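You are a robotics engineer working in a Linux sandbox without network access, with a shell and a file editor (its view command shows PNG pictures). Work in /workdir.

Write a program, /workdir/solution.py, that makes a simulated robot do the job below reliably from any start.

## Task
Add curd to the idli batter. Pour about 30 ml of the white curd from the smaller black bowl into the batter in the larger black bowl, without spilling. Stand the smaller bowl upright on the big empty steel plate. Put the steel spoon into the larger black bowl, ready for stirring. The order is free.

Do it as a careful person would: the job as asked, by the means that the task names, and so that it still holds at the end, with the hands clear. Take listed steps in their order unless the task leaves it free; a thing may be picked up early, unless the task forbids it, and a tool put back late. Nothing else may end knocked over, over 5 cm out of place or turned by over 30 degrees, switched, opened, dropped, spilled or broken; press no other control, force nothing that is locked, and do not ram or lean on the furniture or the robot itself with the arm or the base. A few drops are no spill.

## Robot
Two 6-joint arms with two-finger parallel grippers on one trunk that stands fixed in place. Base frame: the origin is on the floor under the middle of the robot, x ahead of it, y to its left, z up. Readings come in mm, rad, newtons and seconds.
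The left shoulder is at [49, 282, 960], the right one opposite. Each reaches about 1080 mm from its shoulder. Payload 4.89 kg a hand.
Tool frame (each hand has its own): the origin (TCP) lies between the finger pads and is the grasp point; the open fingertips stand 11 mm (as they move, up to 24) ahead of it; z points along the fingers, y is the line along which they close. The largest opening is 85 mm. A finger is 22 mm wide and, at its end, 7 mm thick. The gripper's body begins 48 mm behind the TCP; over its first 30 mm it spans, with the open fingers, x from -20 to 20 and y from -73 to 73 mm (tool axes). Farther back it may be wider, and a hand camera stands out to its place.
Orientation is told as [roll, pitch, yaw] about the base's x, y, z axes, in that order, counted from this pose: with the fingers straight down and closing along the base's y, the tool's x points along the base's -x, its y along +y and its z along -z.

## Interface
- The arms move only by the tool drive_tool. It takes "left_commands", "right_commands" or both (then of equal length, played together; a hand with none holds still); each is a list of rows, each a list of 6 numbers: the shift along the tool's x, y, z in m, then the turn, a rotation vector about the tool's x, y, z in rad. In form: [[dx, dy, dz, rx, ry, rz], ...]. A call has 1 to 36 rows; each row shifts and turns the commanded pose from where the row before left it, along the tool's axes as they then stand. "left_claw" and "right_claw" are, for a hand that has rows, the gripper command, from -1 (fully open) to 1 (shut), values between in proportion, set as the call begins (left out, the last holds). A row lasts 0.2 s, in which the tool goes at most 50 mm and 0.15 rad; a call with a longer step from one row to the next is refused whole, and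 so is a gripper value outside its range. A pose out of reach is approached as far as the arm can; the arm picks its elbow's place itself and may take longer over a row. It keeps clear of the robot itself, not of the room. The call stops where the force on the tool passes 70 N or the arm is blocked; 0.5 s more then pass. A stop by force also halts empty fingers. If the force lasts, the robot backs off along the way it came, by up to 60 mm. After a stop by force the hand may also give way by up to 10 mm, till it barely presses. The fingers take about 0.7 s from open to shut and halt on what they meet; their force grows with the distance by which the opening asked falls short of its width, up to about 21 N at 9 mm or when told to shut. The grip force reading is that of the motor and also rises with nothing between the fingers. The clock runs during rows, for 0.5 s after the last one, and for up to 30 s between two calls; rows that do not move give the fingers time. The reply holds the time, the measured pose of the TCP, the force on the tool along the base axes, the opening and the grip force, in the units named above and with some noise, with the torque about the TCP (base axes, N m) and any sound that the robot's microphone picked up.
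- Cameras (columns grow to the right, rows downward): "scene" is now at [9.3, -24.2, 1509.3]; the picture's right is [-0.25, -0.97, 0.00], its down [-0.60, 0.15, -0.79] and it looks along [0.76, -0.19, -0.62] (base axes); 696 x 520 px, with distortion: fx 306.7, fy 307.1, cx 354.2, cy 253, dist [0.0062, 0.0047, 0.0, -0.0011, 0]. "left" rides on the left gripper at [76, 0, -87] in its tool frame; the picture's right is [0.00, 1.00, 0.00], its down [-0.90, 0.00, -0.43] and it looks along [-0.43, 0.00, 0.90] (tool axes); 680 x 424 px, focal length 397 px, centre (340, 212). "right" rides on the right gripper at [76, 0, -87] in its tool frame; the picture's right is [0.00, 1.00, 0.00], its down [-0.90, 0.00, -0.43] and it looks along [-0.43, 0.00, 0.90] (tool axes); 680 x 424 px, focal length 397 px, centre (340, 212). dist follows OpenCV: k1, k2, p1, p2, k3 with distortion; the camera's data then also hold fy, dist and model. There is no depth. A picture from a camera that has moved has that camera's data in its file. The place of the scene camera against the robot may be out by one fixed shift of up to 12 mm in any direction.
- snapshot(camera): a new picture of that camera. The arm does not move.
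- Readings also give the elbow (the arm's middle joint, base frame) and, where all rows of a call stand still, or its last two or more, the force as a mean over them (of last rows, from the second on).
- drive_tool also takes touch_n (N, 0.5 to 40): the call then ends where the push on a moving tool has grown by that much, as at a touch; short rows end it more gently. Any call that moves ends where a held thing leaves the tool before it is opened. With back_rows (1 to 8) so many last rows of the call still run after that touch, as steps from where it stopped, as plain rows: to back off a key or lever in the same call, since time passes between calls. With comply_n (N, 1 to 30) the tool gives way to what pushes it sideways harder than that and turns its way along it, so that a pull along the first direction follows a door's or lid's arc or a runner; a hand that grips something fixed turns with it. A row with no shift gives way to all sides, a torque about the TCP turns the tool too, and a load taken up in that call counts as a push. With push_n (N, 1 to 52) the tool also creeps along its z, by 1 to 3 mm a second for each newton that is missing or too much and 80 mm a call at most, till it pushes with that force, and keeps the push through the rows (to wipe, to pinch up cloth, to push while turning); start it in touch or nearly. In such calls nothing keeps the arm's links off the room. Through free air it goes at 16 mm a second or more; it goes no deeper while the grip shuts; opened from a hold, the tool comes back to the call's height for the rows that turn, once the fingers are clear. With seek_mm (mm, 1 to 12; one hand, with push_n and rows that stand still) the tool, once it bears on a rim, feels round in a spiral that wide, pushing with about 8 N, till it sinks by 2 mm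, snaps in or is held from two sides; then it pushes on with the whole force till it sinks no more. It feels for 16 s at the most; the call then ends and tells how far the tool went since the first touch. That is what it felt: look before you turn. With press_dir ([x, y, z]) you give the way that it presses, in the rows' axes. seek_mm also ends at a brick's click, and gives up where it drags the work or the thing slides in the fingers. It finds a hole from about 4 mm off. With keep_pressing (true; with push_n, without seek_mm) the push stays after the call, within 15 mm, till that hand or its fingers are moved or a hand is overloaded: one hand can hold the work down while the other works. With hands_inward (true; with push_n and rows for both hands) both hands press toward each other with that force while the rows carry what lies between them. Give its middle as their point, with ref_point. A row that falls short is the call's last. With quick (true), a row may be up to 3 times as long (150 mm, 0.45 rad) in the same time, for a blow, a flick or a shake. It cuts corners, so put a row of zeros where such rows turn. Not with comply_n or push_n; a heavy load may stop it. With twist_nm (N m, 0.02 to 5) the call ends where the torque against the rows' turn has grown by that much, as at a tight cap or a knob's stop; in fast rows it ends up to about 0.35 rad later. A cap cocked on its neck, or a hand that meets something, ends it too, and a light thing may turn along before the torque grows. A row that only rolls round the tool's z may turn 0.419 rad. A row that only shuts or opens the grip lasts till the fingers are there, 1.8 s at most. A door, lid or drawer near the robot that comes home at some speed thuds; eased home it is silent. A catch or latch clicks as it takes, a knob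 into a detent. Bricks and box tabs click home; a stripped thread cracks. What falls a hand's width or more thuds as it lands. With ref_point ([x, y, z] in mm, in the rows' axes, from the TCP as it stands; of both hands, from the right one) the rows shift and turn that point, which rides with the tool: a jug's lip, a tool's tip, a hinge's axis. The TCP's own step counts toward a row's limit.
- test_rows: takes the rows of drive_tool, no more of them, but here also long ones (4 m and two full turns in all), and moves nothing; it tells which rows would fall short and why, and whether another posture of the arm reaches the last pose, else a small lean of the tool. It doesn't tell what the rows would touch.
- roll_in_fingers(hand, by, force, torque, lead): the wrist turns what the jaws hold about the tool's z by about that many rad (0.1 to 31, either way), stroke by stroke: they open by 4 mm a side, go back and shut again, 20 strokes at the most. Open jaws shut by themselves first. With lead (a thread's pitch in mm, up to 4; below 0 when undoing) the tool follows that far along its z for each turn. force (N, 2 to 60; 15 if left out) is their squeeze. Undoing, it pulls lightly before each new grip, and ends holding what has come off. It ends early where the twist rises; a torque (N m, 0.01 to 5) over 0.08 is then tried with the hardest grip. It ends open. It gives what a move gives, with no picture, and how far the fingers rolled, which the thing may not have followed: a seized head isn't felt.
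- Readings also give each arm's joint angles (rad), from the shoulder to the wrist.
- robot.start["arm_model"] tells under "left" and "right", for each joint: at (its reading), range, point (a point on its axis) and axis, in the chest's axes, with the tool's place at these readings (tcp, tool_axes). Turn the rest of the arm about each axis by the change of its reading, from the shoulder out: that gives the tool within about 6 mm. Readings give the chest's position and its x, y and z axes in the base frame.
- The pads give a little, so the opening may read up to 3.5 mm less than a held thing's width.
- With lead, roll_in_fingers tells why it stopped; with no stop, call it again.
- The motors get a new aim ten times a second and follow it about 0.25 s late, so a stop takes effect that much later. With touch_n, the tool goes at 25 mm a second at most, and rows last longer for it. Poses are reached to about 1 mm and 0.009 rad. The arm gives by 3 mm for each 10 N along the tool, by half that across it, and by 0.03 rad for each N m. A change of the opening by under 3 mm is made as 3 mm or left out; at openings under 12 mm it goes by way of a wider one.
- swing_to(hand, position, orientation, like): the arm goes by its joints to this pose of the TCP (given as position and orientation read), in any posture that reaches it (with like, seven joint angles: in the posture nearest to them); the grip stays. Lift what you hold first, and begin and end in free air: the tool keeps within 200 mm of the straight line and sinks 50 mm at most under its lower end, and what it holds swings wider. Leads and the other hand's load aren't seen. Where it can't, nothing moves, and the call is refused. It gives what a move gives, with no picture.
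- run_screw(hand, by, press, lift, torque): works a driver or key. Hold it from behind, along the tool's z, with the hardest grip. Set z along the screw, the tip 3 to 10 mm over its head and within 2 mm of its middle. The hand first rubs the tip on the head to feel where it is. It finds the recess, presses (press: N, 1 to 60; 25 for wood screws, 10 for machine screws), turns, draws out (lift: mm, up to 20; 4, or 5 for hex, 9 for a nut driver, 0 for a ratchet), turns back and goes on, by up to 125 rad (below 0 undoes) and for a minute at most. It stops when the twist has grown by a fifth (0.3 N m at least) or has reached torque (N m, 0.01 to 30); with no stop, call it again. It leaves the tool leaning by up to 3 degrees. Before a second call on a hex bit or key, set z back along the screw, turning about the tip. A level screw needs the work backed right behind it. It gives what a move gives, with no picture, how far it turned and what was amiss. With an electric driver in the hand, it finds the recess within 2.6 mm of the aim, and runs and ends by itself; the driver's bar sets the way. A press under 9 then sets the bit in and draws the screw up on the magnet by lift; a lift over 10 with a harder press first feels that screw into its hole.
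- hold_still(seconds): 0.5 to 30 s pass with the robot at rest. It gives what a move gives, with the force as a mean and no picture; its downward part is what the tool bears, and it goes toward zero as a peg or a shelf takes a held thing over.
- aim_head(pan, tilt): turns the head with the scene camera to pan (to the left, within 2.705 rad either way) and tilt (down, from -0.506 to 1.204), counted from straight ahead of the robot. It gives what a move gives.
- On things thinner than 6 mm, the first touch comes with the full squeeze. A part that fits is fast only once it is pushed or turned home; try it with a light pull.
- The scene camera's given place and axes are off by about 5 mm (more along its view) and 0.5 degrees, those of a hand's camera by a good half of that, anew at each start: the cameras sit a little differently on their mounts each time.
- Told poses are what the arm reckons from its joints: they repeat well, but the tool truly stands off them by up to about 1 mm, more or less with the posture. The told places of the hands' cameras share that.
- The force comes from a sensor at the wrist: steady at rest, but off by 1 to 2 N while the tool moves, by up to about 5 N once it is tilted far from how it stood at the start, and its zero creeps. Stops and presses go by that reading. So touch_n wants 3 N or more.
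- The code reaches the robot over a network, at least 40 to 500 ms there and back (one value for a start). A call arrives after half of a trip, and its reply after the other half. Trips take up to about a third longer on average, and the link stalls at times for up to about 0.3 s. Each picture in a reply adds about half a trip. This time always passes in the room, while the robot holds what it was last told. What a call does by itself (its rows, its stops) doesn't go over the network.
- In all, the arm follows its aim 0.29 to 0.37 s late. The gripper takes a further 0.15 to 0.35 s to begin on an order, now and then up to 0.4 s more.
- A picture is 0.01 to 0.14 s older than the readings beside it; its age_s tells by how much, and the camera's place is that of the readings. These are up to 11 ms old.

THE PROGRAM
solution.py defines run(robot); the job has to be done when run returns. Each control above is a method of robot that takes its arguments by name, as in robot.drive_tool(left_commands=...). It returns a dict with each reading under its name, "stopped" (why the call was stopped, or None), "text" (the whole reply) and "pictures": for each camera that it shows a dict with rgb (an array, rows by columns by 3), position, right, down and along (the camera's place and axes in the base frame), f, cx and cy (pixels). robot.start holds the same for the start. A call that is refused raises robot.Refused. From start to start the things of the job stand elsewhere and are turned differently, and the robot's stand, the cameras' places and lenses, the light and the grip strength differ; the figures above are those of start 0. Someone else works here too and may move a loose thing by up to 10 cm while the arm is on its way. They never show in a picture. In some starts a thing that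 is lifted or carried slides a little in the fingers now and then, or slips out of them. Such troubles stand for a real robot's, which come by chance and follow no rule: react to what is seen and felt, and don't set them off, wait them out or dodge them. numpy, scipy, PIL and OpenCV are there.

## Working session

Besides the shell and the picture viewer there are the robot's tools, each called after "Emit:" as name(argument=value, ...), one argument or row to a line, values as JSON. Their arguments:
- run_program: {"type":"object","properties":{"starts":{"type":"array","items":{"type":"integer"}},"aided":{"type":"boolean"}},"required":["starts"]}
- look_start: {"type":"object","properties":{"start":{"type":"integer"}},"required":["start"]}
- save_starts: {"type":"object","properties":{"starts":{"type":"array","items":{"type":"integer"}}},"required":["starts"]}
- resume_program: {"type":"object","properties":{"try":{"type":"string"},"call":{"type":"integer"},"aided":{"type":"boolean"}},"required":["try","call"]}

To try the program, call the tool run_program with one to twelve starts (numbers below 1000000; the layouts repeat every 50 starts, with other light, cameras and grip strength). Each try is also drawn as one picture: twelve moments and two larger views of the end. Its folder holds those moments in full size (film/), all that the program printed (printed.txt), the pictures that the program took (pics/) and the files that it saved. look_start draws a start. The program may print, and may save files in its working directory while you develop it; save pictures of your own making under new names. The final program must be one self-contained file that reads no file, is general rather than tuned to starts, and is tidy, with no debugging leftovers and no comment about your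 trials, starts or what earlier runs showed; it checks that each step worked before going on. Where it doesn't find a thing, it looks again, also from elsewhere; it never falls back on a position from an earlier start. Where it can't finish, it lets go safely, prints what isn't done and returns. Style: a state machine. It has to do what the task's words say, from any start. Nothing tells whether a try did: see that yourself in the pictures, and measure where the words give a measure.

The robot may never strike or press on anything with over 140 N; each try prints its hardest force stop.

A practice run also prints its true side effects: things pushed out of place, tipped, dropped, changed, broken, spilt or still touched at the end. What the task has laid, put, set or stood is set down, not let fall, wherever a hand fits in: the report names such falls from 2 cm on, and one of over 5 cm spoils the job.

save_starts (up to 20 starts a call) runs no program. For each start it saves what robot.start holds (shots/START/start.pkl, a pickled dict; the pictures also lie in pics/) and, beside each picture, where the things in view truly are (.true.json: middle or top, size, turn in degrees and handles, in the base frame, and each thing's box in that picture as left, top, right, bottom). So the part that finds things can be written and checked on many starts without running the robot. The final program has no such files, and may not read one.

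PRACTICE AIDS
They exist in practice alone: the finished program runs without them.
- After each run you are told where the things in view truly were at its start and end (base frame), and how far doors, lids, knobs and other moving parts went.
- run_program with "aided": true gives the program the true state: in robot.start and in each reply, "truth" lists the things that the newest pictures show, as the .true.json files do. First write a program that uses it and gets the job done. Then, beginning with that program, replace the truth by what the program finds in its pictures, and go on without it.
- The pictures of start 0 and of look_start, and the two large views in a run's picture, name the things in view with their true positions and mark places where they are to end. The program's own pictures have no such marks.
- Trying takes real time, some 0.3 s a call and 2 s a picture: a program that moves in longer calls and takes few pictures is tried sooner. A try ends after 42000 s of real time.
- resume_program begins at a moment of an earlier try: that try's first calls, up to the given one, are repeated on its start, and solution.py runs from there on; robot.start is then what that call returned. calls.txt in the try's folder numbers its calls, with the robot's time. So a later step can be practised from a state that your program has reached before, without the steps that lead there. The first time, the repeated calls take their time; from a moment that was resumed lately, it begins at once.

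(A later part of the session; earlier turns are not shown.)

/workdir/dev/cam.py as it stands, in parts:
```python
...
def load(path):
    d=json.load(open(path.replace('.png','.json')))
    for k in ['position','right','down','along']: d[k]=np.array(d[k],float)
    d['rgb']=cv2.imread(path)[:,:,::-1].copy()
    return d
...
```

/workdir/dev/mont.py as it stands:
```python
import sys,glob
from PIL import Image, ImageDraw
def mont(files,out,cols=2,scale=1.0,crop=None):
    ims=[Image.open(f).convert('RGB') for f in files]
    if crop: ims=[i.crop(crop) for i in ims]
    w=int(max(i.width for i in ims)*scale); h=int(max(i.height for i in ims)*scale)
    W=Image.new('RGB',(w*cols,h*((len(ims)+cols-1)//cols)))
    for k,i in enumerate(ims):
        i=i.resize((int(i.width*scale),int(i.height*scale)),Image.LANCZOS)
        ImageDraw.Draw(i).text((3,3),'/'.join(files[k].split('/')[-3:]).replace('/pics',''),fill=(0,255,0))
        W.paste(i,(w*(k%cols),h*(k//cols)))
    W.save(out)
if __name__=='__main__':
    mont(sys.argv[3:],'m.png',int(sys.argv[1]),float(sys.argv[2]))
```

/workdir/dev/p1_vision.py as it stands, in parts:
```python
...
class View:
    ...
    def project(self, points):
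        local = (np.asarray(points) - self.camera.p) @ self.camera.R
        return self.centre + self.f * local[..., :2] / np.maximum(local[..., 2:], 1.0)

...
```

View /workdir/m.png

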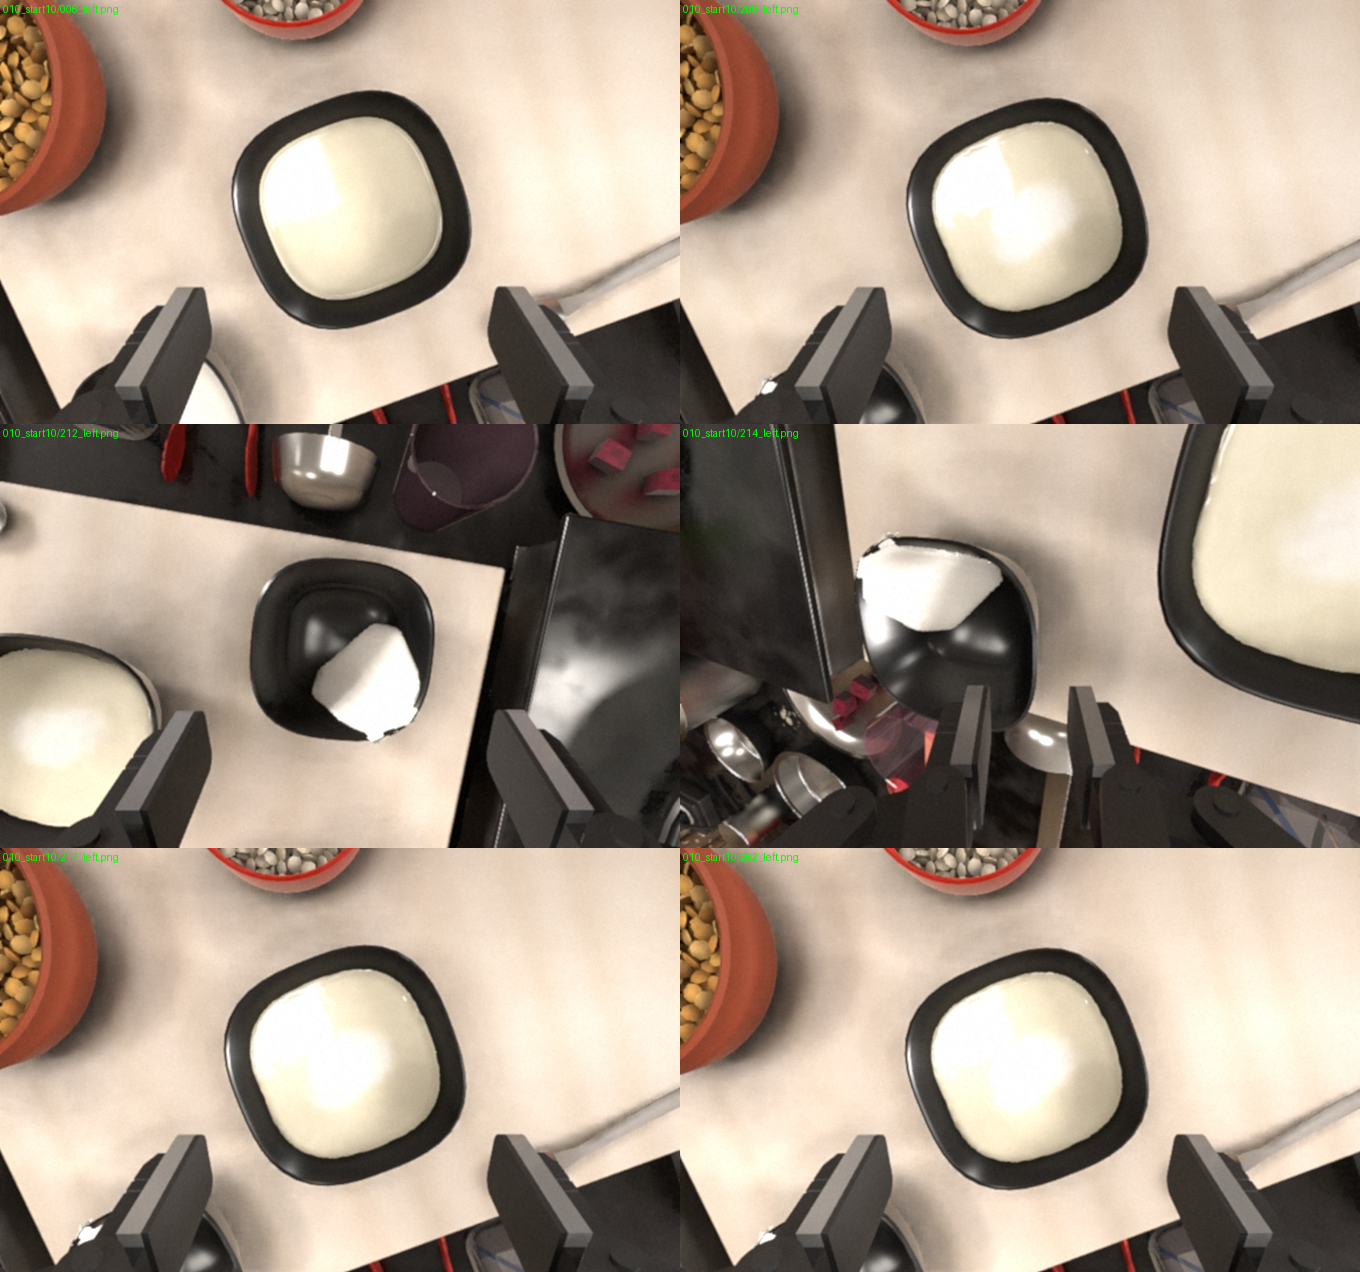

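```bash
cd /workdir && ls runs; for r in runs/005* runs/006* runs/008*; do echo $r; ls $r/pics/*.png | xargs -n1 basename | tr '\n' ' '; echo; done; cut -c1-200 runs/008*/printed.txt | head -70
```

```text
002_start0
003_start3
004_start10
005_start10
006_start10
007_start10
008_start10
010_start10
runs/005_start10
000_left.png 000_right.png 000_scene.png 005_left.png 006_right.png 008_left.png 010_right.png 013_left.png 014_right.png 017_left.png 018_right.png 023_left.png 024_right.png 027_left.png 028_right.png 030_left.png 031_right.png 034_left.png 035_right.png 037_left.png 038_right.png 041_left.png 042_right.png 044_left.png 045_right.png 048_left.png 049_right.png 051_left.png 052_right.png 055_left.png 056_right.png 058_left.png 059_right.png 065_left.png 066_right.png 073_left.png 075_left.png 078_left.png 080_left.png 083_left.png 085_left.png 088_left.png 090_left.png 
runs/006_start10
000_left.png 000_right.png 000_scene.png 005_left.png 006_right.png 008_left.png 010_right.png 013_left.png 014_right.png 017_left.png 018_right.png 023_left.png 024_right.png 027_left.png 028_right.png 030_left.png 031_right.png 034_left.png 035_right.png 037_left.png 038_right.png 041_left.png 042_right.png 044_left.png 045_right.png 048_left.png 049_right.png 051_left.png 052_right.png 055_left.png 056_right.png 059_left.png 060_right.png 066_left.png 067_right.png 074_left.png 076_left.png 079_left.png 081_left.png 084_left.png 086_left.png 089_left.png 091_left.png 
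runs/008_start10
000_left.png 000_right.png 000_scene.png 009_left.png 016_left.png 017_right.png 020_left.png 021_right.png 024_left.png 026_left.png 027_right.png 030_left.png 032_left.png 033_right.png 036_left.png 038_left.png 039_right.png 042_left.png 045_left.png 046_right.png 052_left.png 059_left.png 061_left.png 064_left.png 066_left.png 069_left.png 071_left.png 074_left.png 076_left.png 
shut 13.8 [787.4 229.8 922.4] 3.6 25.2 [0.6, 0.2, 1.2] [-0.05, 0.2, -0.02] None ([835.0, 233.0, 890.0], -86.0, 0)
over 23.7 [615.5 185.4 982.3] 3.6 24.3 [0.5, 0.5, -0.6] [-0.08, 0.18, -0.04] None ([663.0, 189.0, 950.0], -86.0, 0)
tilt 40 29.4 [ 634.7  168.  1005.5] 3.6 24.2 [-1.4, 1.5, 0.0] [-0.31, -0.16, -0.11] None ([661.0, 190.0, 959.0], -93.0, 40)
tilt 40 later 35.1 [ 634.7  168.1 1005.6] 3.6 24.6 [-1.3, 1.7, -0.2] [-0.32, -0.15, -0.1] None ([661.0, 190.0, 959.0], -93.0, 40)
tilt 46 37.0 [ 640.9  163.5 1007.1] 3.6 24.1 [-2.0, 1.2, 0.1] [-0.28, -0.26, -0.16] None ([663.0, 188.0, 960.0], -96.0, 46)
tilt 46 later 42.7 [ 641.   163.3 1007.1] 3.6 24.2 [-1.6, 1.3, 0.3] [-0.3, -0.21, -0.14] None ([663.0, 188.0, 960.0], -96.0, 46)
tilt 52 44.7 [ 645.9  158.7 1008.6] 3.6 24.4 [-3.2, 1.6, -0.3] [-0.3, -0.36, -0.27] None ([665.0, 187.0, 962.0], -99.0, 52)
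tilt 52 later 50.4 [ 645.9  158.7 1008.3] 3.6 24.2 [-3.3, 1.7, -0.1] [-0.31, -0.37, -0.26] None ([665.0, 187.0, 962.0], -99.0, 52)
tilt 58 52.2 [ 650.8  153.2 1009. ] 3.6 24.2 [-2.8, 2.0, 0.7] [-0.38, -0.34, -0.21] None ([666.0, 184.0, 963.0], -103.0, 57)
tilt 58 later 57.9 [ 650.9  153.4 1008.8] 3.6 24.0 [-3.0, 1.8, 0.6] [-0.37, -0.36, -0.24] None ([666.0, 184.0, 963.0], -103.0, 57)
back 65.1 [615.9 185.1 982.1] 3.6 24.0 [0.7, 1.0, -0.9] [-0.14, 0.17, -0.06] None ([664.0, 188.0, 949.0], -86.0, 2)
down 75.7 [786.7 229.  923.9] 3.6 24.1 [0.0, 0.1, 0.6] [-0.03, 0.04, -0.03] stopped in row 5 (left hand): the force on the tool changed by as much as was asked; the commanded pose now lies on the row'
```

```bash
cd /workdir && python - <<'E'
import sys; sys.path.insert(0,'dev')
from mont import mont
P='runs/008_start10/pics/'
mont([P+f'{n:03d}_left.png' for n in (16,38,42,45,52,59,61,64,66,69,71,76)],'m.png',3,0.66)
E
cat runs/008*/solution.py | tail -50
```

```text
        return R@s.tcp+t,R@s.R,np.array(pts),np.array(ax)
    def ik(s,p,R,q):
        q=q.copy()
        for it in range(40):
            P,Q,pts,ax=s.fk(q)
            e=np.r_[(p-P)/300,cv2.Rodrigues(R@Q.T)[0].ravel()]
            if np.abs(e).max()<1e-3: return q
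            J=np.vstack([np.cross(ax,P-pts).T/300,ax.T])
            d=J.T@np.linalg.solve(J@J.T+1e-3*np.eye(6),e)
            q+=d*min(1,0.4/np.abs(d).max())
        return None
EZ=np.array([0,0,1.])
def claw(w): return 1-2*w/85
def run(robot):
    L=Arm(robot,'left'); Rr=Arm(robot,'right'); C=Chain(robot.start,'left')
    ts=truth(robot.start,'small black bowl'); tb=truth(robot.start,'large black bowl')
    s=np.array([*ts['centre'][:2],868]); b=np.array([*tb['centre'][:2],868])
    def snap(tag,both=True):
        r=robot.snapshot(camera='left')
        if both: r=robot.snapshot(camera='right')
        t=truth(r,'small black bowl'); l=L.last
        print(tag,l['t'],L.p,l['left_gripper_width'],l['left_grasp_force'],l['left_contact_force'],l['left_wrist_torque'],l['stopped'],t and (t['centre'],t['yaw'],t['tilt']))
    Rr.look(b+[0,0,60],330,R_of([0,-0.85,0.5]))
    yaw=np.radians(ts['yaw']); want=np.arctan2(420-s[1],60-s[0])
    yaw+=np.round((want-yaw)/(np.pi/2))*np.pi/2
    n=np.array([np.cos(yaw),np.sin(yaw),0]); al=np.radians(21)
    z=-np.sin(al)*n-np.cos(al)*EZ; y=np.cos(al)*n-np.sin(al)*EZ; R=np.stack([np.cross(y,z),y,z],1)
    rim=s+43.6*n+44*EZ; g=rim+z*(12-24)
    L.go(g-z*40+[0,0,100],R,claw=claw(26)); L.go(g-z*40)
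    L.go(g,step=10,touch_n=5)
    L.drive([[0]*6],claw=1); L.drive([[0]*6]*3); snap('shut',False)
    L.go(g+[0,0,15],R,step=5)
    L.go(g+[0,0,70],R,step=10)
    d=rot(EZ,-np.pi/4)@(-n); lip=s+d*48.5+44*EZ
    lip_t=R.T@(lip-g); ax=np.cross(EZ,d)
    def pose(th):
        t=np.radians(th); h=max(44*np.cos(t)-26*np.sin(t),32*np.cos(t)-13*np.sin(t))
        Q=rot(ax,t)@R; return b+EZ*(51+8+h)+d*5-Q@lip_t,Q
    p,Q=pose(0); L.go([*p[:2],L.p[2]],R,step=10); L.go(p,Q); snap('over')
    th0=0
    for th in (40,46,52,58):
        L.drive(L.rows([pose(t) for t in np.arange(th0+2,th+.1,2)])); th0=th
        snap(f'tilt {th}')
        if th>=30: L.last=robot.hold_still(seconds=4); snap(f'tilt {th} later',False)
    L.drive(L.rows([pose(t) for t in np.arange(th0-2,-.1,-2)])); snap('back')
    L.go(L.p+[0,0,15]); L.go(g+[0,0,70],R,step=10); L.go(g+[0,0,5],R,step=10); L.go(g-[0,0,3],R,step=2,touch_n=3); snap('down',False)
    L.drive([[0]*6],claw=claw(26)); L.go(g-z*40); L.go(g-z*40+[0,0,60],claw=-1)
    for t in (s,b):
        for yaw,pitch,dd in [(-1.5,0.44,190),(-1.5,0,200),(0,0.2,200),(-1.0,0.3,300)]:
            L.look(t+[0,0,24],dd,R_of([0,pitch,yaw])); robot.snapshot(camera='left')
```

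View /workdir/m.png

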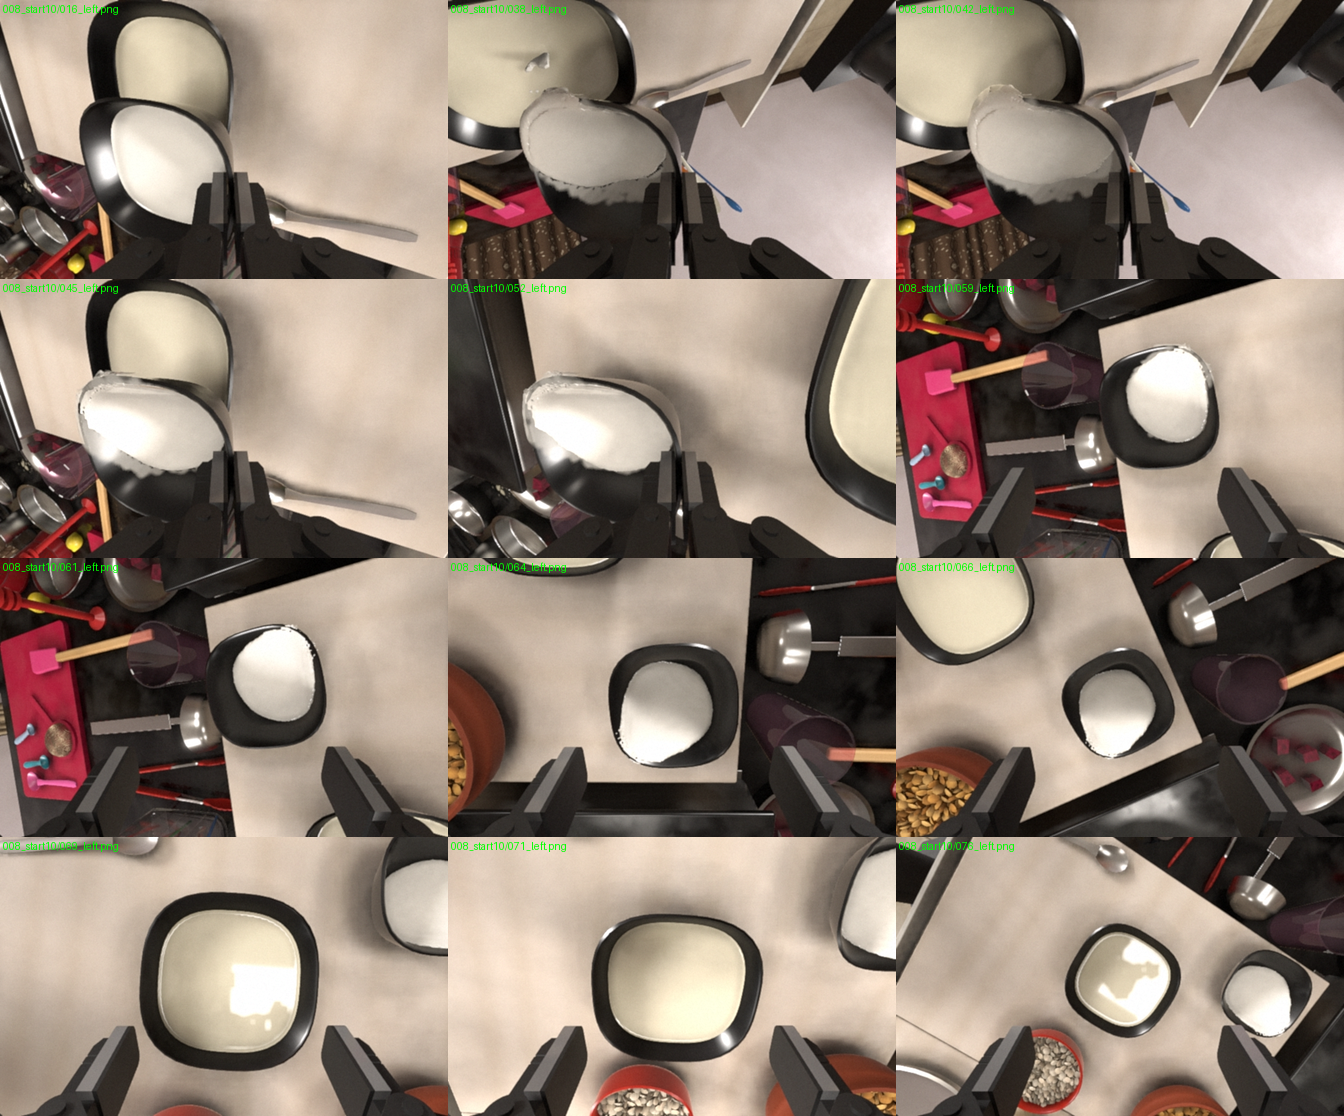

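```bash
cd /workdir && python - <<'E'
import sys; sys.path.insert(0,'dev')
from mont import mont
P='runs/008_start10/pics/'
Q='runs/010_start10/pics/'
mont([P+f'{n:03d}_left.png' for n in (20,24,26,30,32,36,38,42,45)]+[Q+f'{n:03d}_left.png' for n in (23,27,30,38,41,45,49,52,57,61,65,69)],'m.png',3,1.1,(0,0,400,170))
E
```

```text
(no output)
```

View /workdir/m.png

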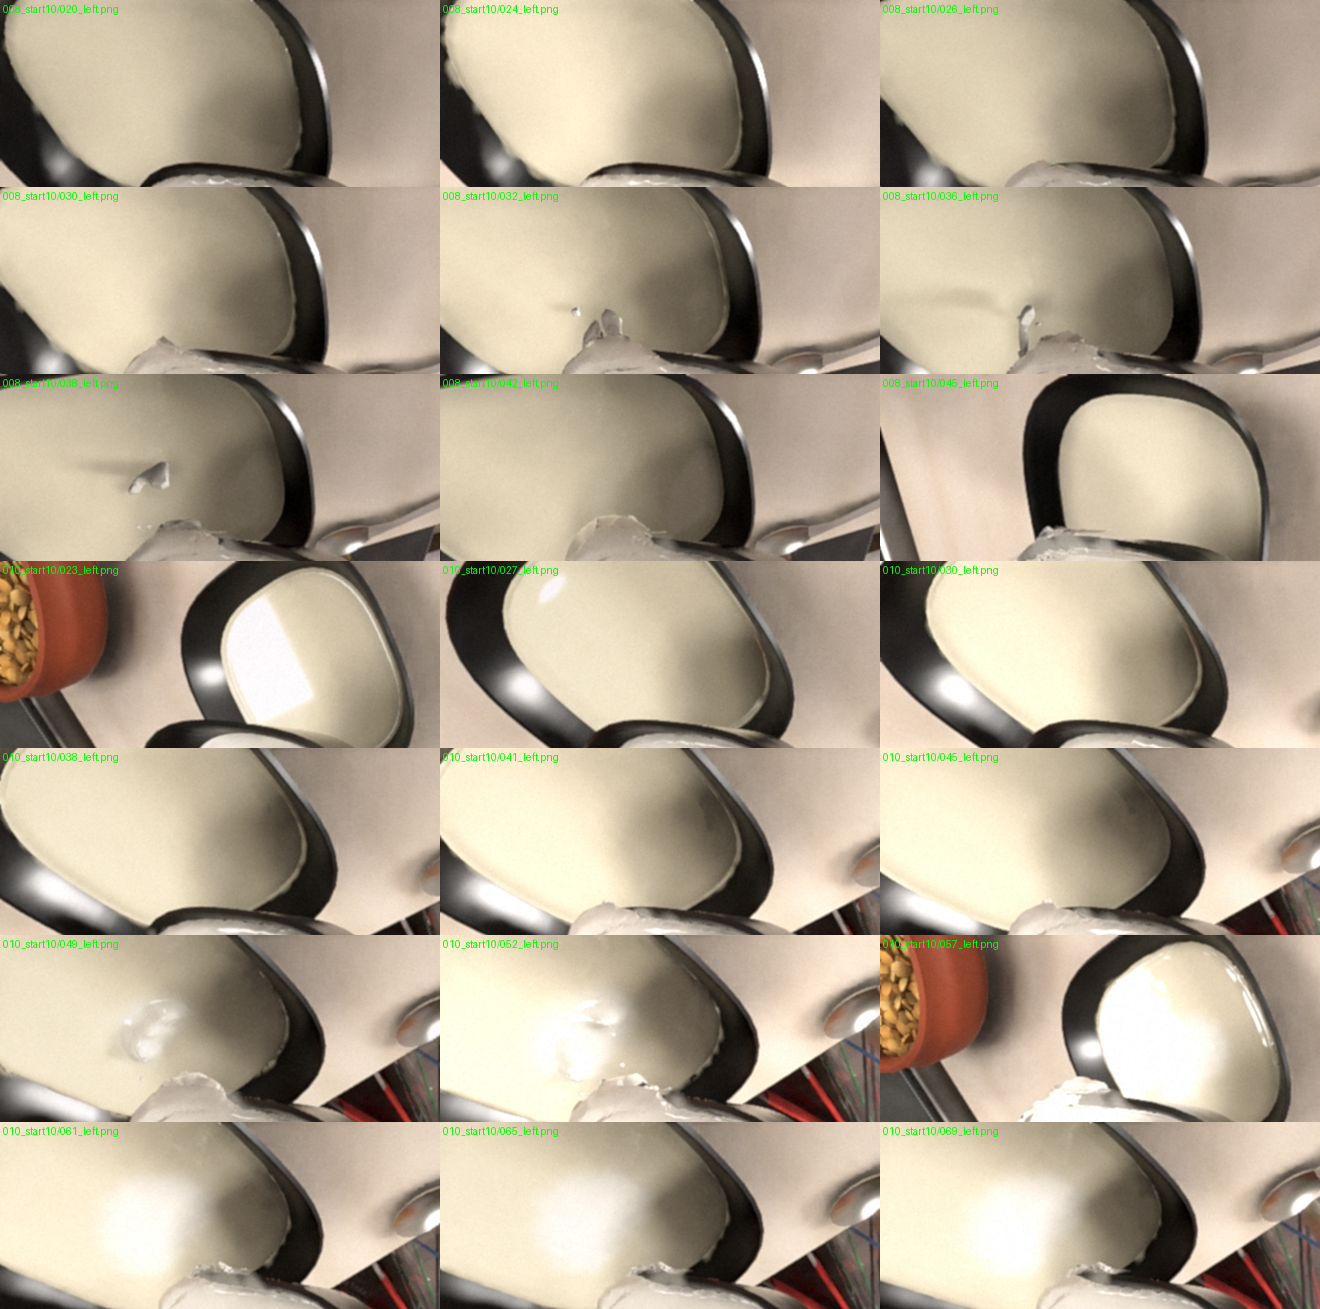

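```bash
cd /workdir && cat dev/tv.py | head -40; cat dev/cam.py; python - <<'E'
import sys,glob,json; sys.path.insert(0,'dev')
import numpy as np
for f in sorted(glob.glob('runs/010_start10/pics/*_left.json'))[56:]:
    d=json.load(open(f)); p=np.array(d['position']); a=np.array(d['along']); 
    v=np.array([695,160,903])-p
    print(f[-13:-10],np.round(p),np.round(a,2),round(np.linalg.norm(v)),'elev',round(np.degrees(np.arcsin(-v[2]/np.linalg.norm(v)))),'off',round(np.degrees(np.arccos(v@a/np.linalg.norm(v)))))
E
```

```text
import sys,os,json,time,pickle,glob; sys.path.insert(0,'dev')
from p1_vision import *
import cam
np.set_printoptions(precision=1,suppress=True,linewidth=200)
MOUNT=Pose(np.array([76.3,0,-86.5]),np.array([[0,1,0],[-0.903,0,-0.4295],[-0.4295,0,0.903]]).T)
def view_of(path,opening=85):
    pic=cam.load(path); c=Pose(pic['position'],Rotation.from_matrix(np.stack([pic['right'],pic['down'],pic['along']],1)).as_matrix())
    return View(pic,c,c@MOUNT.inverse(),opening)
def truths(s):
    T={}
    for f in glob.glob(f'shots/{s}/pics/*.true.json'):
        for t in json.load(open(f))['things']: T[t['name']]=t
    return T
def seen(v,P): return v.sees(v.project(P)).mean()
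if __name__=='__main__':
  for s in sorted(int(x) for x in os.listdir('shots')):
    T=truths(s); out=f'{s:3d} '
    for side in ('left','right'):
        v=view_of(f'shots/{s}/pics/000_{side}.png')
        mid=v.on_plane(v.centre,868)
        if side=='left':
          for sh in (SMALL,LARGE):
            t=T[sh.name]; vis=seen(v,PLAN*sh.rim+[*t['centre'][:2],912]); b=find_bowl(v,sh,868)
            out+=f"|{sh.name[0]} v{vis:.1f} "+(f"{b.pose.p-[*t['centre'][:2],868]} {np.degrees(wrap(b.yaw-t['yaw']*DEG,np.pi/2)):.0f} L{b.level:.1f} m{b.match:.2f} " if b else 'none ')
          t=T['steel spoon']; P=upright(t['centre'],t['yaw']*DEG)(np.c_[spoon_outline()[0],np.zeros(80)])
          t0=time.time(); sp,sc=find_spoon(v,mid,300)
          out+=f"|sp v{seen(v,P):.1f} {sc:.2f} {apart(sp.p,t['centre']):.0f} {np.degrees(wrap(bearing(sp.R[:,0])-t['yaw']*DEG)):.0f} "
        t=T['large steel plate']; pl,sc=find_plate(v,mid,300)
        out+=f"|pl v{seen(v,np.c_[np.cos(ROUND),np.sin(ROUND),0*ROUND]*123+[*t['centre'][:2],891]):.1f} {sc:.2f} {apart(pl,t['centre']):.0f} "
    print(out,flush=True)
import json, numpy as np, cv2
from scipy import ndimage as ndi
def load(path):
    d=json.load(open(path.replace('.png','.json')))
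    for k in ['position','right','down','along']: d[k]=np.array(d[k],float)
    d['rgb']=cv2.imread(path)[:,:,::-1].copy()
    return d
def project(c,P):
    Q=np.asarray(P,float)-c['position']
    z=Q@c['along']; x=Q@c['right']/z; y=Q@c['down']/z
    if 'dist' in c:
        k1,k2,p1,p2,k3=c['dist']; r2=x*x+y*y; k=1+k1*r2+k2*r2**2+k3*r2**3
        x,y=x*k+2*p1*x*y+p2*(r2+2*x*x), y*k+p1*(r2+2*y*y)+2*p2*x*y
    return np.stack([c['cx']+c['f']*x,c['cy']+c.get('fy',c['f'])*y],-1)
def ground(c,uv,z):
    uv=np.asarray(uv,float)
    d=c['along']+((uv[...,0]-c['cx'])/c['f'])[...,None]*c['right']+((uv[...,1]-c['cy'])/c.get('fy',c['f']))[...,None]*c['down']
    return c['position']+d*((z-c['position'][2])/d[...,2])[...,None]
def sample(img,uv):
    return ndi.map_coordinates(img,[uv[...,1],uv[...,0]],order=1,mode='nearest')
195 [620.  37. 989.] [0.23 0.97 0.02] 168 elev 31 off 36
202 [ 573.  168. 1095.] [ 0.48  0.26 -0.84] 227 elev 57 off 17
209 [ 689.  140. 1112.] [ 0.03  0.09 -1.  ] 210 elev 84 off 0
212 [ 830.  255. 1105.] [ 0.02 -0.1  -1.  ] 261 elev 51 off 37
214 [ 743.  149. 1041.] [ 0.31  0.46 -0.83] 146 elev 70 off 44
217 [ 688.  141. 1112.] [ 0.03  0.09 -1.  ] 210 elev 85 off 0
220 [ 687.  214. 1251.] [ 0.28 -0.06 -0.96] 352 elev 81 off 16
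222 [ 573.  158. 1265.] [ 0.09 -0.02 -1.  ] 382 elev 71 off 13
224 [ 579.   68. 1266.] [ 0.05  0.08 -1.  ] 392 elev 68 off 17
226 [ 759.  168. 1266.] [ 0.05  0.08 -1.  ] 369 elev 80 off 14
229 [ 618. -238. 1266.] [ 0.   0.1 -1. ] 544 elev 42 off 43
231 [ 815.  -84. 1266.] [-0.04  0.08 -1.  ] 454 elev 53 off 32
233 [ 538.  246. 1267.] [ 0.05  0.08 -1.  ] 405 elev 64 off 27
235 [ 896.  216. 1267.] [-0.04  0.09 -1.  ] 419 elev 60 off 29
238 [ 479.  -82. 1265.] [ 0.05  0.08 -1.  ] 486 elev 48 off 37
241 [ 686.  213. 1251.] [ 0.29 -0.06 -0.96] 352 elev 81 off 16
243 [ 572.  158. 1265.] [ 0.1  -0.02 -1.  ] 382 elev 71 off 13
245 [ 580.   68. 1266.] [ 0.05  0.08 -1.  ] 392 elev 68 off 17
247 [ 758.  169. 1266.] [ 0.05  0.08 -1.  ] 369 elev 80 off 14
250 [ 618. -238. 1266.] [ 0.01  0.1  -1.  ] 544 elev 42 off 43
252 [ 815.  -83. 1266.] [-0.04  0.08 -1.  ] 453 elev 53 off 32
254 [ 538.  247. 1266.] [ 0.06  0.08 -0.99] 405 elev 64 off 26
256 [ 896.  214. 1265.] [-0.04  0.09 -1.  ] 418 elev 60 off 29
258 [ 479.  -82. 1266.] [ 0.06  0.08 -1.  ] 487 elev 48 off 36<stdin>:6: RuntimeWarning: invalid value encountered in arccos
Traceback (most recent call last):
  File "<stdin>", line 6, in <module>
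ValueError: cannot convert float NaN to integer
```

```bash
cd /workdir && python - <<'E'
import sys,glob,json; sys.path.insert(0,'dev')
import numpy as np,cv2,cam
rows=[]
for n in (209,212,214,220,222,224,226,229,231,233,235,238):
    c=cam.load(f'runs/010_start10/pics/{n}_left.png')
    t=np.arange(-65,65.1,0.5); X,Y=np.meshgrid(t,t)
    P=np.stack([695-Y,160-X,np.full_like(X,903.)],-1)
    uv=cam.project(c,P).astype(np.float32)
    im=cv2.remap(c['rgb'],uv,None,cv2.INTER_CUBIC)
    im=(np.clip((im.astype(float)-120)/135,0,1)**1.5*255).astype(np.uint8)
    v=c['position']-[695,160,903]; d=np.array([-v[1],-v[0]])/v[2]*20
    cv2.line(im,(130,130),(int(130+2*d[0]*-1),int(130+2*d[1]*-1)),(255,0,0),1); cv2.circle(im,(130,130),2,(0,0,255),-1)
    cv2.putText(im,str(n),(3,12),0,0.4,(0,255,0)); rows.append(im)
W=np.vstack([np.hstack(rows[i:i+4]) for i in (0,4,8)])
cv2.imwrite('m.png',cv2.resize(W,None,fx=1.25,fy=1.25)[:,:,::-1])
E
```

```text
(no output)
```

View /workdir/m.png

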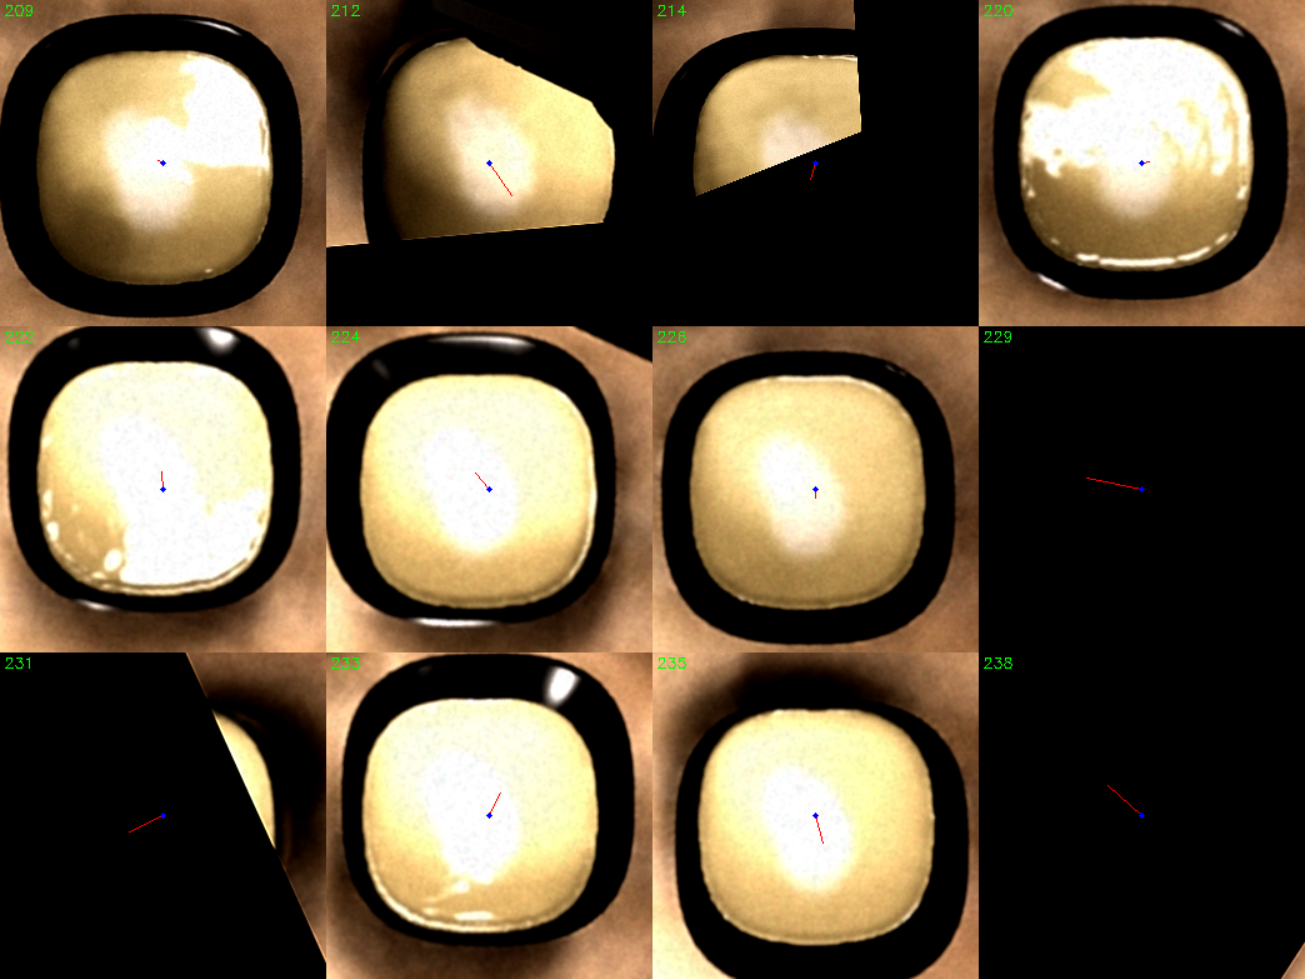

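```bash
cd /workdir && for r in 002_start0 003_start3 004_start10 005_start10 007_start10; do echo == $r; cut -c1-170 runs/$r/printed.txt | head -32; done
```

```text
== 002_start0
[{'name': 'small black bowl', 'centre': [966.0, 120.0, 890.0], 'size': [90.0, 89.0, 44.0], 'yaw': -7.0, 'tilt': 0, 'foot_top_z': [868.0, 912.0]}, {'name': 'large black bo
t: 2.7
left_position: [812.7, 126.2, 1102.6]
left_orientation: [0.0, 0.0, 0.0]
left_contact_force: [0.4, 0.1, 0.1]
left_wrist_torque: [-0.03, 0.03, 0.0]
left_gripper_width: 85.1
left_grasp_force: 0.1
left_joint angles: [0.206, 0.848, 0.0, 0.456, 1.304, 1.571, 0.206]
left_elbow: [370.9, 348.1, 1241.2]
right_position: [444.0, -168.2, 1216.5]
right_orientation: [0.0, -0.001, -0.002]
right_contact_force: [0.4, 0.0, 0.1]
right_wrist_torque: [-0.02, 0.06, 0.02]
right_gripper_width: 85.1
right_grasp_force: 0.2
right_joint angles: [0.284, -0.108, 0.0, 1.484, 1.377, 1.571, 0.284]
right_elbow: [14.0, -425.9, 1383.1]
left joints allow a turn about the tool's z of: [3.142, -2.793]
chest position: [-0.1, 0.1, 960.1]
chest axes: [[1.0, -0.0001, 0.0], [0.0001, 1.0, 0.0], [0.0, 0.0, 1.0]]
head pan, tilt: [-0.248, 0.667] [] dict_keys(['stopped', 'text', 't', 'left_position', 'left_orientation', 'left_contact_force', 'left_wrist_torque', 'left_gripper_width'
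[ 860.1  124.  1061.6] [-2.00000000e-03 -5.00000000e-03  2.16840434e-19] None
[ 860.5  124.3 1060. ] [ 0.    -0.003  0.   ] None
[896.3 119.9 980.3] [-0.003 -0.498  0.002] None
[721.4 131.7 981.7] [-0.004 -0.501  0.002] None
[807.6 132.8 982.5] [0.004 0.318 0.002] None
[669.  140.3 960.3] [0.    0.436 0.   ] None
[588.6 140.3 973.6] [-3.00000000e-03 -2.97000000e-01  2.16840434e-19] None
[0.3, 0.0, -1.0] [0.01, 0.01, 0.02] 19.0
[0.3, -0.2, -0.8] [0.04, 0.02, 0.03] 21.8
[0.3, -0.1, -0.8] [0.03, 0.01, 0.03] 24.7
== 003_start3
[ 695.5  208.3 1102.4] [0.001 0.    0.   ]
[829.  233.2 974.6] [0.    0.002 0.   ]
[851.9 233.2 971.7] [-3.00000000e-03  2.69000000e-01  2.16840434e-19]
[767.1 233.  955.4] [ 0.    -0.695  0.   ]
[602.1 183.7 966.3] [ 0.    -0.705  0.   ]
[718.2 182.  983.3] [ 0.002  0.439 -0.002]
[590.4  22.8 931. ] [0.005 0.441 0.007]
[536.   23.1 943.9] [-0.007 -0.3    0.004]
[546.9   7.4 943.6] [ 0.002 -0.304  0.899]
[ 605.3 -189.5 1069.1] [-0.001  0.44  -0.002]
[ 469.4 -190.6 1040.2] [ 0.004 -0.299  0.   ]
== 004_start10
s -1.5 0.44 [837.3 202.8 969. ] [-0.    0.44 -1.5 ]
s -1.5 0 [834.6 242.9 983.8] [ 0.   0.  -1.5]
s -1.5 -0.45 [ 828.4  330.2 1008.7] [-0.   -0.45 -1.5 ]
s 0 0.2 [842.6 233.3 983.3] [0.  0.2 0. ]
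s 0 -0.4 [ 752.4  233.6 1006. ] [-0.  -0.4 -0. ]
s 1.5 0.44 [836.7 264.  969.2] [-0.    0.44  1.5 ]
s 1.5 0 [833.9 222.7 983.9] [ 0.01 -0.    1.5 ]
s 1.5 -0.45 [ 828.   137.4 1007.5] [-0.   -0.46  1.5 ]
s 2.7 0.44 [806.8 246.2 969. ] [-0.    0.44  2.7 ]
s 2.7 0.0 [847.6 226.3 993.6] [0.  0.  2.7]
s 1.0 0.3 [ 837.7  235.9 1081.5] [0.  0.3 1. ]
b -1.5 0.44 [697.9 129.4 972.4] [-0.    0.44 -1.5 ]
b -1.5 0 [694.3 169.9 987.7] [-0.01  0.   -1.5 ]
b -1.5 -0.45 [ 689.1  256.2 1010.8] [ 0.   -0.45 -1.5 ]
b 0 0.2 [704.7 160.3 988. ] [ 0.   0.2 -0. ]
b 0 -0.4 [ 613.4  159.7 1010.2] [ 0.  -0.4  0. ]
b 1.5 0.44 [697.8 190.8 973.4] [0.   0.44 1.5 ]
b 1.5 0 [695.8 150.2 987.1] [-0.  -0.   1.5]
b 1.5 -0.45 [ 689.2   63.8 1010.8] [-0.   -0.45  1.5 ]
b 2.7 0.44 [666.8 173.4 972.4] [-0.    0.44  2.69]
b 2.7 0.0 [709.5 154.3 997.2] [-0.  -0.   2.7]
b 1.0 0.3 [ 698.   163.1 1085.9] [0.  0.3 1. ]
== 005_start10
pre 9.0 [772.  228.9 960.5] 26.0 0.0 [0.8, 0.8, 1.6] [-0.13, 0.18, -0.06] None ([835.0, 233.0, 890.0], -86.0, 0)
at 12.4 [787.4 229.2 922.8] 26.0 0.0 [-0.1, 0.9, 0.2] [-0.15, 0.0, -0.06] None ([835.0, 233.0, 890.0], -86.0, 0)
shut 16.4 [787.3 229.3 922.8] 3.6 24.2 [0.0, 1.2, 0.2] [-0.18, 0.05, -0.07] None ([835.0, 233.0, 890.0], -86.0, 0)
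lift 19.0 [787.4 230.4 938.9] 3.6 24.5 [0.6, 0.5, -1.1] [-0.08, 0.17, -0.05] None ([835.0, 234.0, 906.0], -87.0, 0)
over 27.6 [614.9 185.  982.5] 3.6 24.3 [0.4, 0.4, -0.6] [-0.07, 0.17, -0.05] None ([663.0, 189.0, 950.0], -86.0, 0)
tilt 15 32.3 [619.5 181.5 994.6] 3.6 24.0 [-0.6, 1.4, -0.8] [-0.14, 0.03, -0.11] None ([660.0, 191.0, 954.0], -87.0, 14)
tilt 20 35.1 [621.9 180.2 996.6] 3.6 24.3 [-4.5, 5.3, -2.8] [-0.39, -0.37, -0.5] None ([660.0, 192.0, 954.0], -89.0, 20)
tilt 24 37.6 [622.5 178.7 999.8] 3.6 24.3 [-8.4, 9.9, -3.6] [-0.62, -0.66, -0.85] None ([659.0, 193.0, 956.0], -89.0, 23)
tilt 28 40.3 [ 625.6  176.7 1001.9] 3.6 24.3 [-15.7, 15.1, -4.6] [-0.88, -1.22, -1.62] None ([660.0, 192.0, 957.0], -91.0, 28)
tilt 28 later 46.0 [ 625.6  176.2 1001.5] 3.6 24.8 [-15.2, 14.9, -4.7] [-0.85, -1.15, -1.59] None ([660.0, 192.0, 957.0], -91.0, 28)
tilt 32 48.6 [ 625.9  176.  1001.9] 3.6 24.7 [-15.3, 16.2, -4.1] [-1.04, -1.12, -1.65] None ([659.0, 192.0, 957.0], -91.0, 28)
tilt 32 later 54.2 [ 625.9  176.  1001.9] 3.6 24.0 [-15.4, 16.0, -4.1] [-1.03, -1.11, -1.65] None ([659.0, 192.0, 957.0], -91.0, 28)
tilt 36 56.2 [ 625.9  176.  1001.9] 3.6 24.2 [-15.3, 15.7, -4.0] [-1.0, -1.1, -1.65] None ([659.0, 192.0, 957.0], -91.0, 28)
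tilt 36 later 62.0 [ 625.9  175.9 1001.9] 3.6 24.6 [-15.1, 15.6, -4.3] [-0.98, -1.07, -1.65] None ([659.0, 192.0, 957.0], -91.0, 28)
back 63.9 [ 625.8  175.9 1001.9] 3.6 24.6 [-15.2, 15.6, -4.2] [-0.97, -1.08, -1.65] None ([659.0, 192.0, 957.0], -91.0, 28)
down 74.5 [787.1 229.4 922.7] 3.6 24.2 [0.6, 0.6, 1.2] [-0.12, 0.14, -0.06] stopped in row 5 (left hand): the force on the tool changed by as much as was asked; the comma
== 007_start10
shut 13.8 [787.2 230.1 923.8] 3.6 24.4 [0.7, 0.1, 1.0] [-0.08, 0.17, -0.05] None ([835.0, 233.0, 890.0], -86.0, 0)
over 23.5 [615.1 184.7 981.9] 3.6 24.4 [0.7, 0.2, -0.7] [-0.04, 0.19, -0.03] None ([663.0, 188.0, 948.0], -86.0, 0)
Traceback (most recent call last):
  File "solution.py", line 95, in run
    L.drive(L.rows([pose(t) for t in np.arange(th0+1,th+.1,1)])); th0=th
    ~~~~~~~^^^^^^^^^^^^^^^^^^^^^^^^^^^^^^^^^^^^^^^^^^^^^^^^^^^^^
  File "solution.py", line 29, in drive
    s.last=s.r.drive_tool(**a,**k); s.log.append(s.last); return s.last
           ~~~~~~~~~~~~~~^^^^^^^^^
Refused: the rows must be a list of 1 to 36 entries
```

```bash
cd /workdir && cp solution.py dev/draft1.py && cat > solution.py <<'E'
import numpy as np
def run(robot):
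    for sec,n in ((0.5,16),(3,12),(10,10),(30,6)):
        F=[];T=[]
        for k in range(n):
            r=robot.hold_still(seconds=sec); F.append(r['left_contact_force']+r['right_contact_force']); T.append(r['left_wrist_torque'])
        F=np.array(F);T=np.array(T)
        print(sec,r['t'],'Lz',F[:,2],'Rz',F[:,5],'Tx',T[:,0],'Ty',T[:,1])
    print(r['text'])
E
```

```text
(no output)
```

Emit:
run_program(
  starts=[10],
)

```text
start 10: the program ran to its end; ended at 360 s after 44 calls; force stops 0; side effects: none; picture: runs/011_start10/film.png
truly, at the start (base frame, mm): small black bowl middle [835.0, 233.0, 890.0], turned -86.0 degrees; large black bowl middle [696.0, 160.0, 894.0], turned 0.0 degrees; large steel plate middle [575.0, -190.0, 880.0], turned -90.0 degrees; steel spoon middle [565.0, 263.0, 872.0], turned 7.0 degrees; long spoon middle [593.0, 364.0, 880.0], turned -142.0 degrees; drink stirrer middle [598.0, 369.0, 884.0], turned 179.0 degrees; long spoon middle [593.0, 418.0, 880.0], turned 152.0 degrees; long spoon middle [598.0, 394.0, 870.0], turned -163.0 degrees; long spoon middle [592.0, 448.0, 880.0], turned 164.0 degrees; drink stirrer middle [652.0, 418.0, 898.0], turned 11.0 degrees; long spoon middle [641.0, 369.0, 875.0], turned -21.0 degrees; long spoon middle [642.0, 398.0, 874.0], turned -29.0 degrees; long spoon middle [602.0, 433.0, 861.0], turned -161.0 degrees; long spoon middle [647.0, 457.0, 880.0], turned 28.0 degrees; green chilli middle [705.0, -86.0, 891.0], turned 83.0 degrees; green chilli middle [712.0, -98.0, 884.0], turned 176.0 degrees
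truly, at the end (base frame, mm): small black bowl middle [835.0, 233.0, 890.0], turned -86.0 degrees; large black bowl middle [696.0, 160.0, 894.0], turned 0.0 degrees; large steel plate middle [575.0, -190.0, 880.0], turned -90.0 degrees; steel spoon middle [565.0, 263.0, 872.0], turned 7.0 degrees; long spoon middle [593.0, 364.0, 880.0], turned -142.0 degrees; drink stirrer middle [598.0, 369.0, 884.0], turned 179.0 degrees; long spoon middle [593.0, 418.0, 880.0], turned 152.0 degrees; long spoon middle [598.0, 394.0, 870.0], turned -163.0 degrees; long spoon middle [592.0, 448.0, 880.0], turned 164.0 degrees; drink stirrer middle [652.0, 418.0, 898.0], turned 11.0 degrees; long spoon middle [641.0, 369.0, 875.0], turned -21.0 degrees; long spoon middle [642.0, 398.0, 874.0], turned -29.0 degrees; long spoon middle [602.0, 433.0, 861.0], turned -161.0 degrees; long spoon middle [647.0, 457.0, 880.0], turned 28.0 degrees; green chilli middle [705.0, -86.0, 891.0], turned 83.0 degrees; green chilli middle [712.0, -98.0, 884.0], turned 176.0 degrees
0.5 20.8 Lz [ 0.1  0.1  0.1 -0.1  0.1  0.   0.2  0.   0.2  0.2  0.   0.2  0.2  0.3
  0.2  0.2] Rz [ 0.  -0.4 -0.3 -0.3 -0.3 -0.4 -0.3 -0.2 -0.1 -0.2 -0.2 -0.1  0.  -0.3
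 -0.1 -0.4] Tx [-0.03 -0.03 -0.03 -0.03 -0.05 -0.02  0.   -0.05 -0.04 -0.04 -0.03 -0.01
 -0.04 -0.02 -0.01  0.02] Ty [-0.05 -0.05 -0.05 -0.03 -0.06 -0.05 -0.07 -0.07 -0.06 -0.05 -0.07 -0.04
 -0.05 -0.05 -0.05 -0.04]
3 66.6 Lz [ 0.2  0.3  0.1  0.1  0.1  0.   0.1  0.2 -0.1  0.   0.  -0.1] Rz [-0.3 -0.3 -0.2  0.  -0.2 -0.2 -0.4 -0.4 -0.4 -0.2 -0.3 -0.5] Tx [-0.01 -0.01 -0.06 -0.01 -0.05 -0.06 -0.02 -0.02 -0.05 -0.06 -0.04 -0.01] Ty [-0.06 -0.04 -0.05 -0.07 -0.05 -0.07 -0.07 -0.06 -0.06 -0.08 -0.07 -0.07]
10 175.1 Lz [ 0.   0.2  0.   0.1  0.  -0.2 -0.2 -0.2 -0.4 -0.4] Rz [-0.4 -0.3 -0.3 -0.1 -0.1 -0.3 -0.3 -0.3 -0.4 -0.3] Tx [-0.04 -0.01  0.   -0.04 -0.03 -0.04 -0.03 -0.02 -0.04 -0.02] Ty [-0.1  -0.12 -0.1  -0.1  -0.1  -0.07 -0.06 -0.1  -0.14 -0.1 ]
30 360.0 Lz [-0.3 -0.2 -0.3  0.1 -0.1 -0.1] Rz [-0.4 -0.7 -0.7 -0.6 -0.8 -0.8] Tx [-0.03 -0.05 -0.09 -0.07 -0.07 -0.04] Ty [-0.11 -0.11 -0.14 -0.09 -0.13 -0.13]
t: 360.0
left_position: [476.8, 294.5, 1234.9]
left_orientation: [0.0, 0.0, 0.0]
left_contact_force: [-1.0, 0.3, -0.1]
left_mean force: [-0.85, 0.49, -0.06]
left_wrist_torque: [-0.04, -0.13, -0.01]
left_gripper_width: 85.1
left_grasp_force: 0.0
left_joint angles: [-0.021, -0.155, 0.0, 1.475, 1.319, 1.571, -0.021]
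left_elbow: [-4.9, 412.3, 1379.9]
right_position: [454.8, -133.8, 1236.0]
right_orientation: [0.0, 0.0, 0.0]
right_contact_force: [1.1, -0.9, -0.8]
right_mean force: [0.79, -1.09, -0.88]
right_wrist_torque: [0.13, 0.16, -0.01]
right_gripper_width: 85.1
right_grasp_force: 0.1
right_joint angles: [0.349, -0.028, 0.0, 1.36, 1.332, 1.571, 0.349]
right_elbow: [46.0, -417.0, 1385.0]
chest position: [-0.1, 0.1, 960.0]
chest axes: [[1.0, 0.0, 0.0], [0.0, 1.0, 0.0], [0.0, 0.0, 1.0]]
head pan, tilt: [-0.127, 0.716]
```

```bash
cd /workdir && cat > solution.py <<'E'
import numpy as np
def run(robot):
    out=[]
    for sec,n in ((2,150),):
        for k in range(n):
            r=robot.hold_still(seconds=sec); out.append([r['t'],*r['left_mean force'],*r['right_mean force'],*r['left_contact_force']])
    for k in range(40):
        r=robot.drive_tool(left_commands=[[0]*6]*10); out.append([r['t'],*r['left_mean force'],0,0,0,*r['left_contact_force']])
    np.save('f.npy',np.array(out))
E
```

```text
(no output)
```

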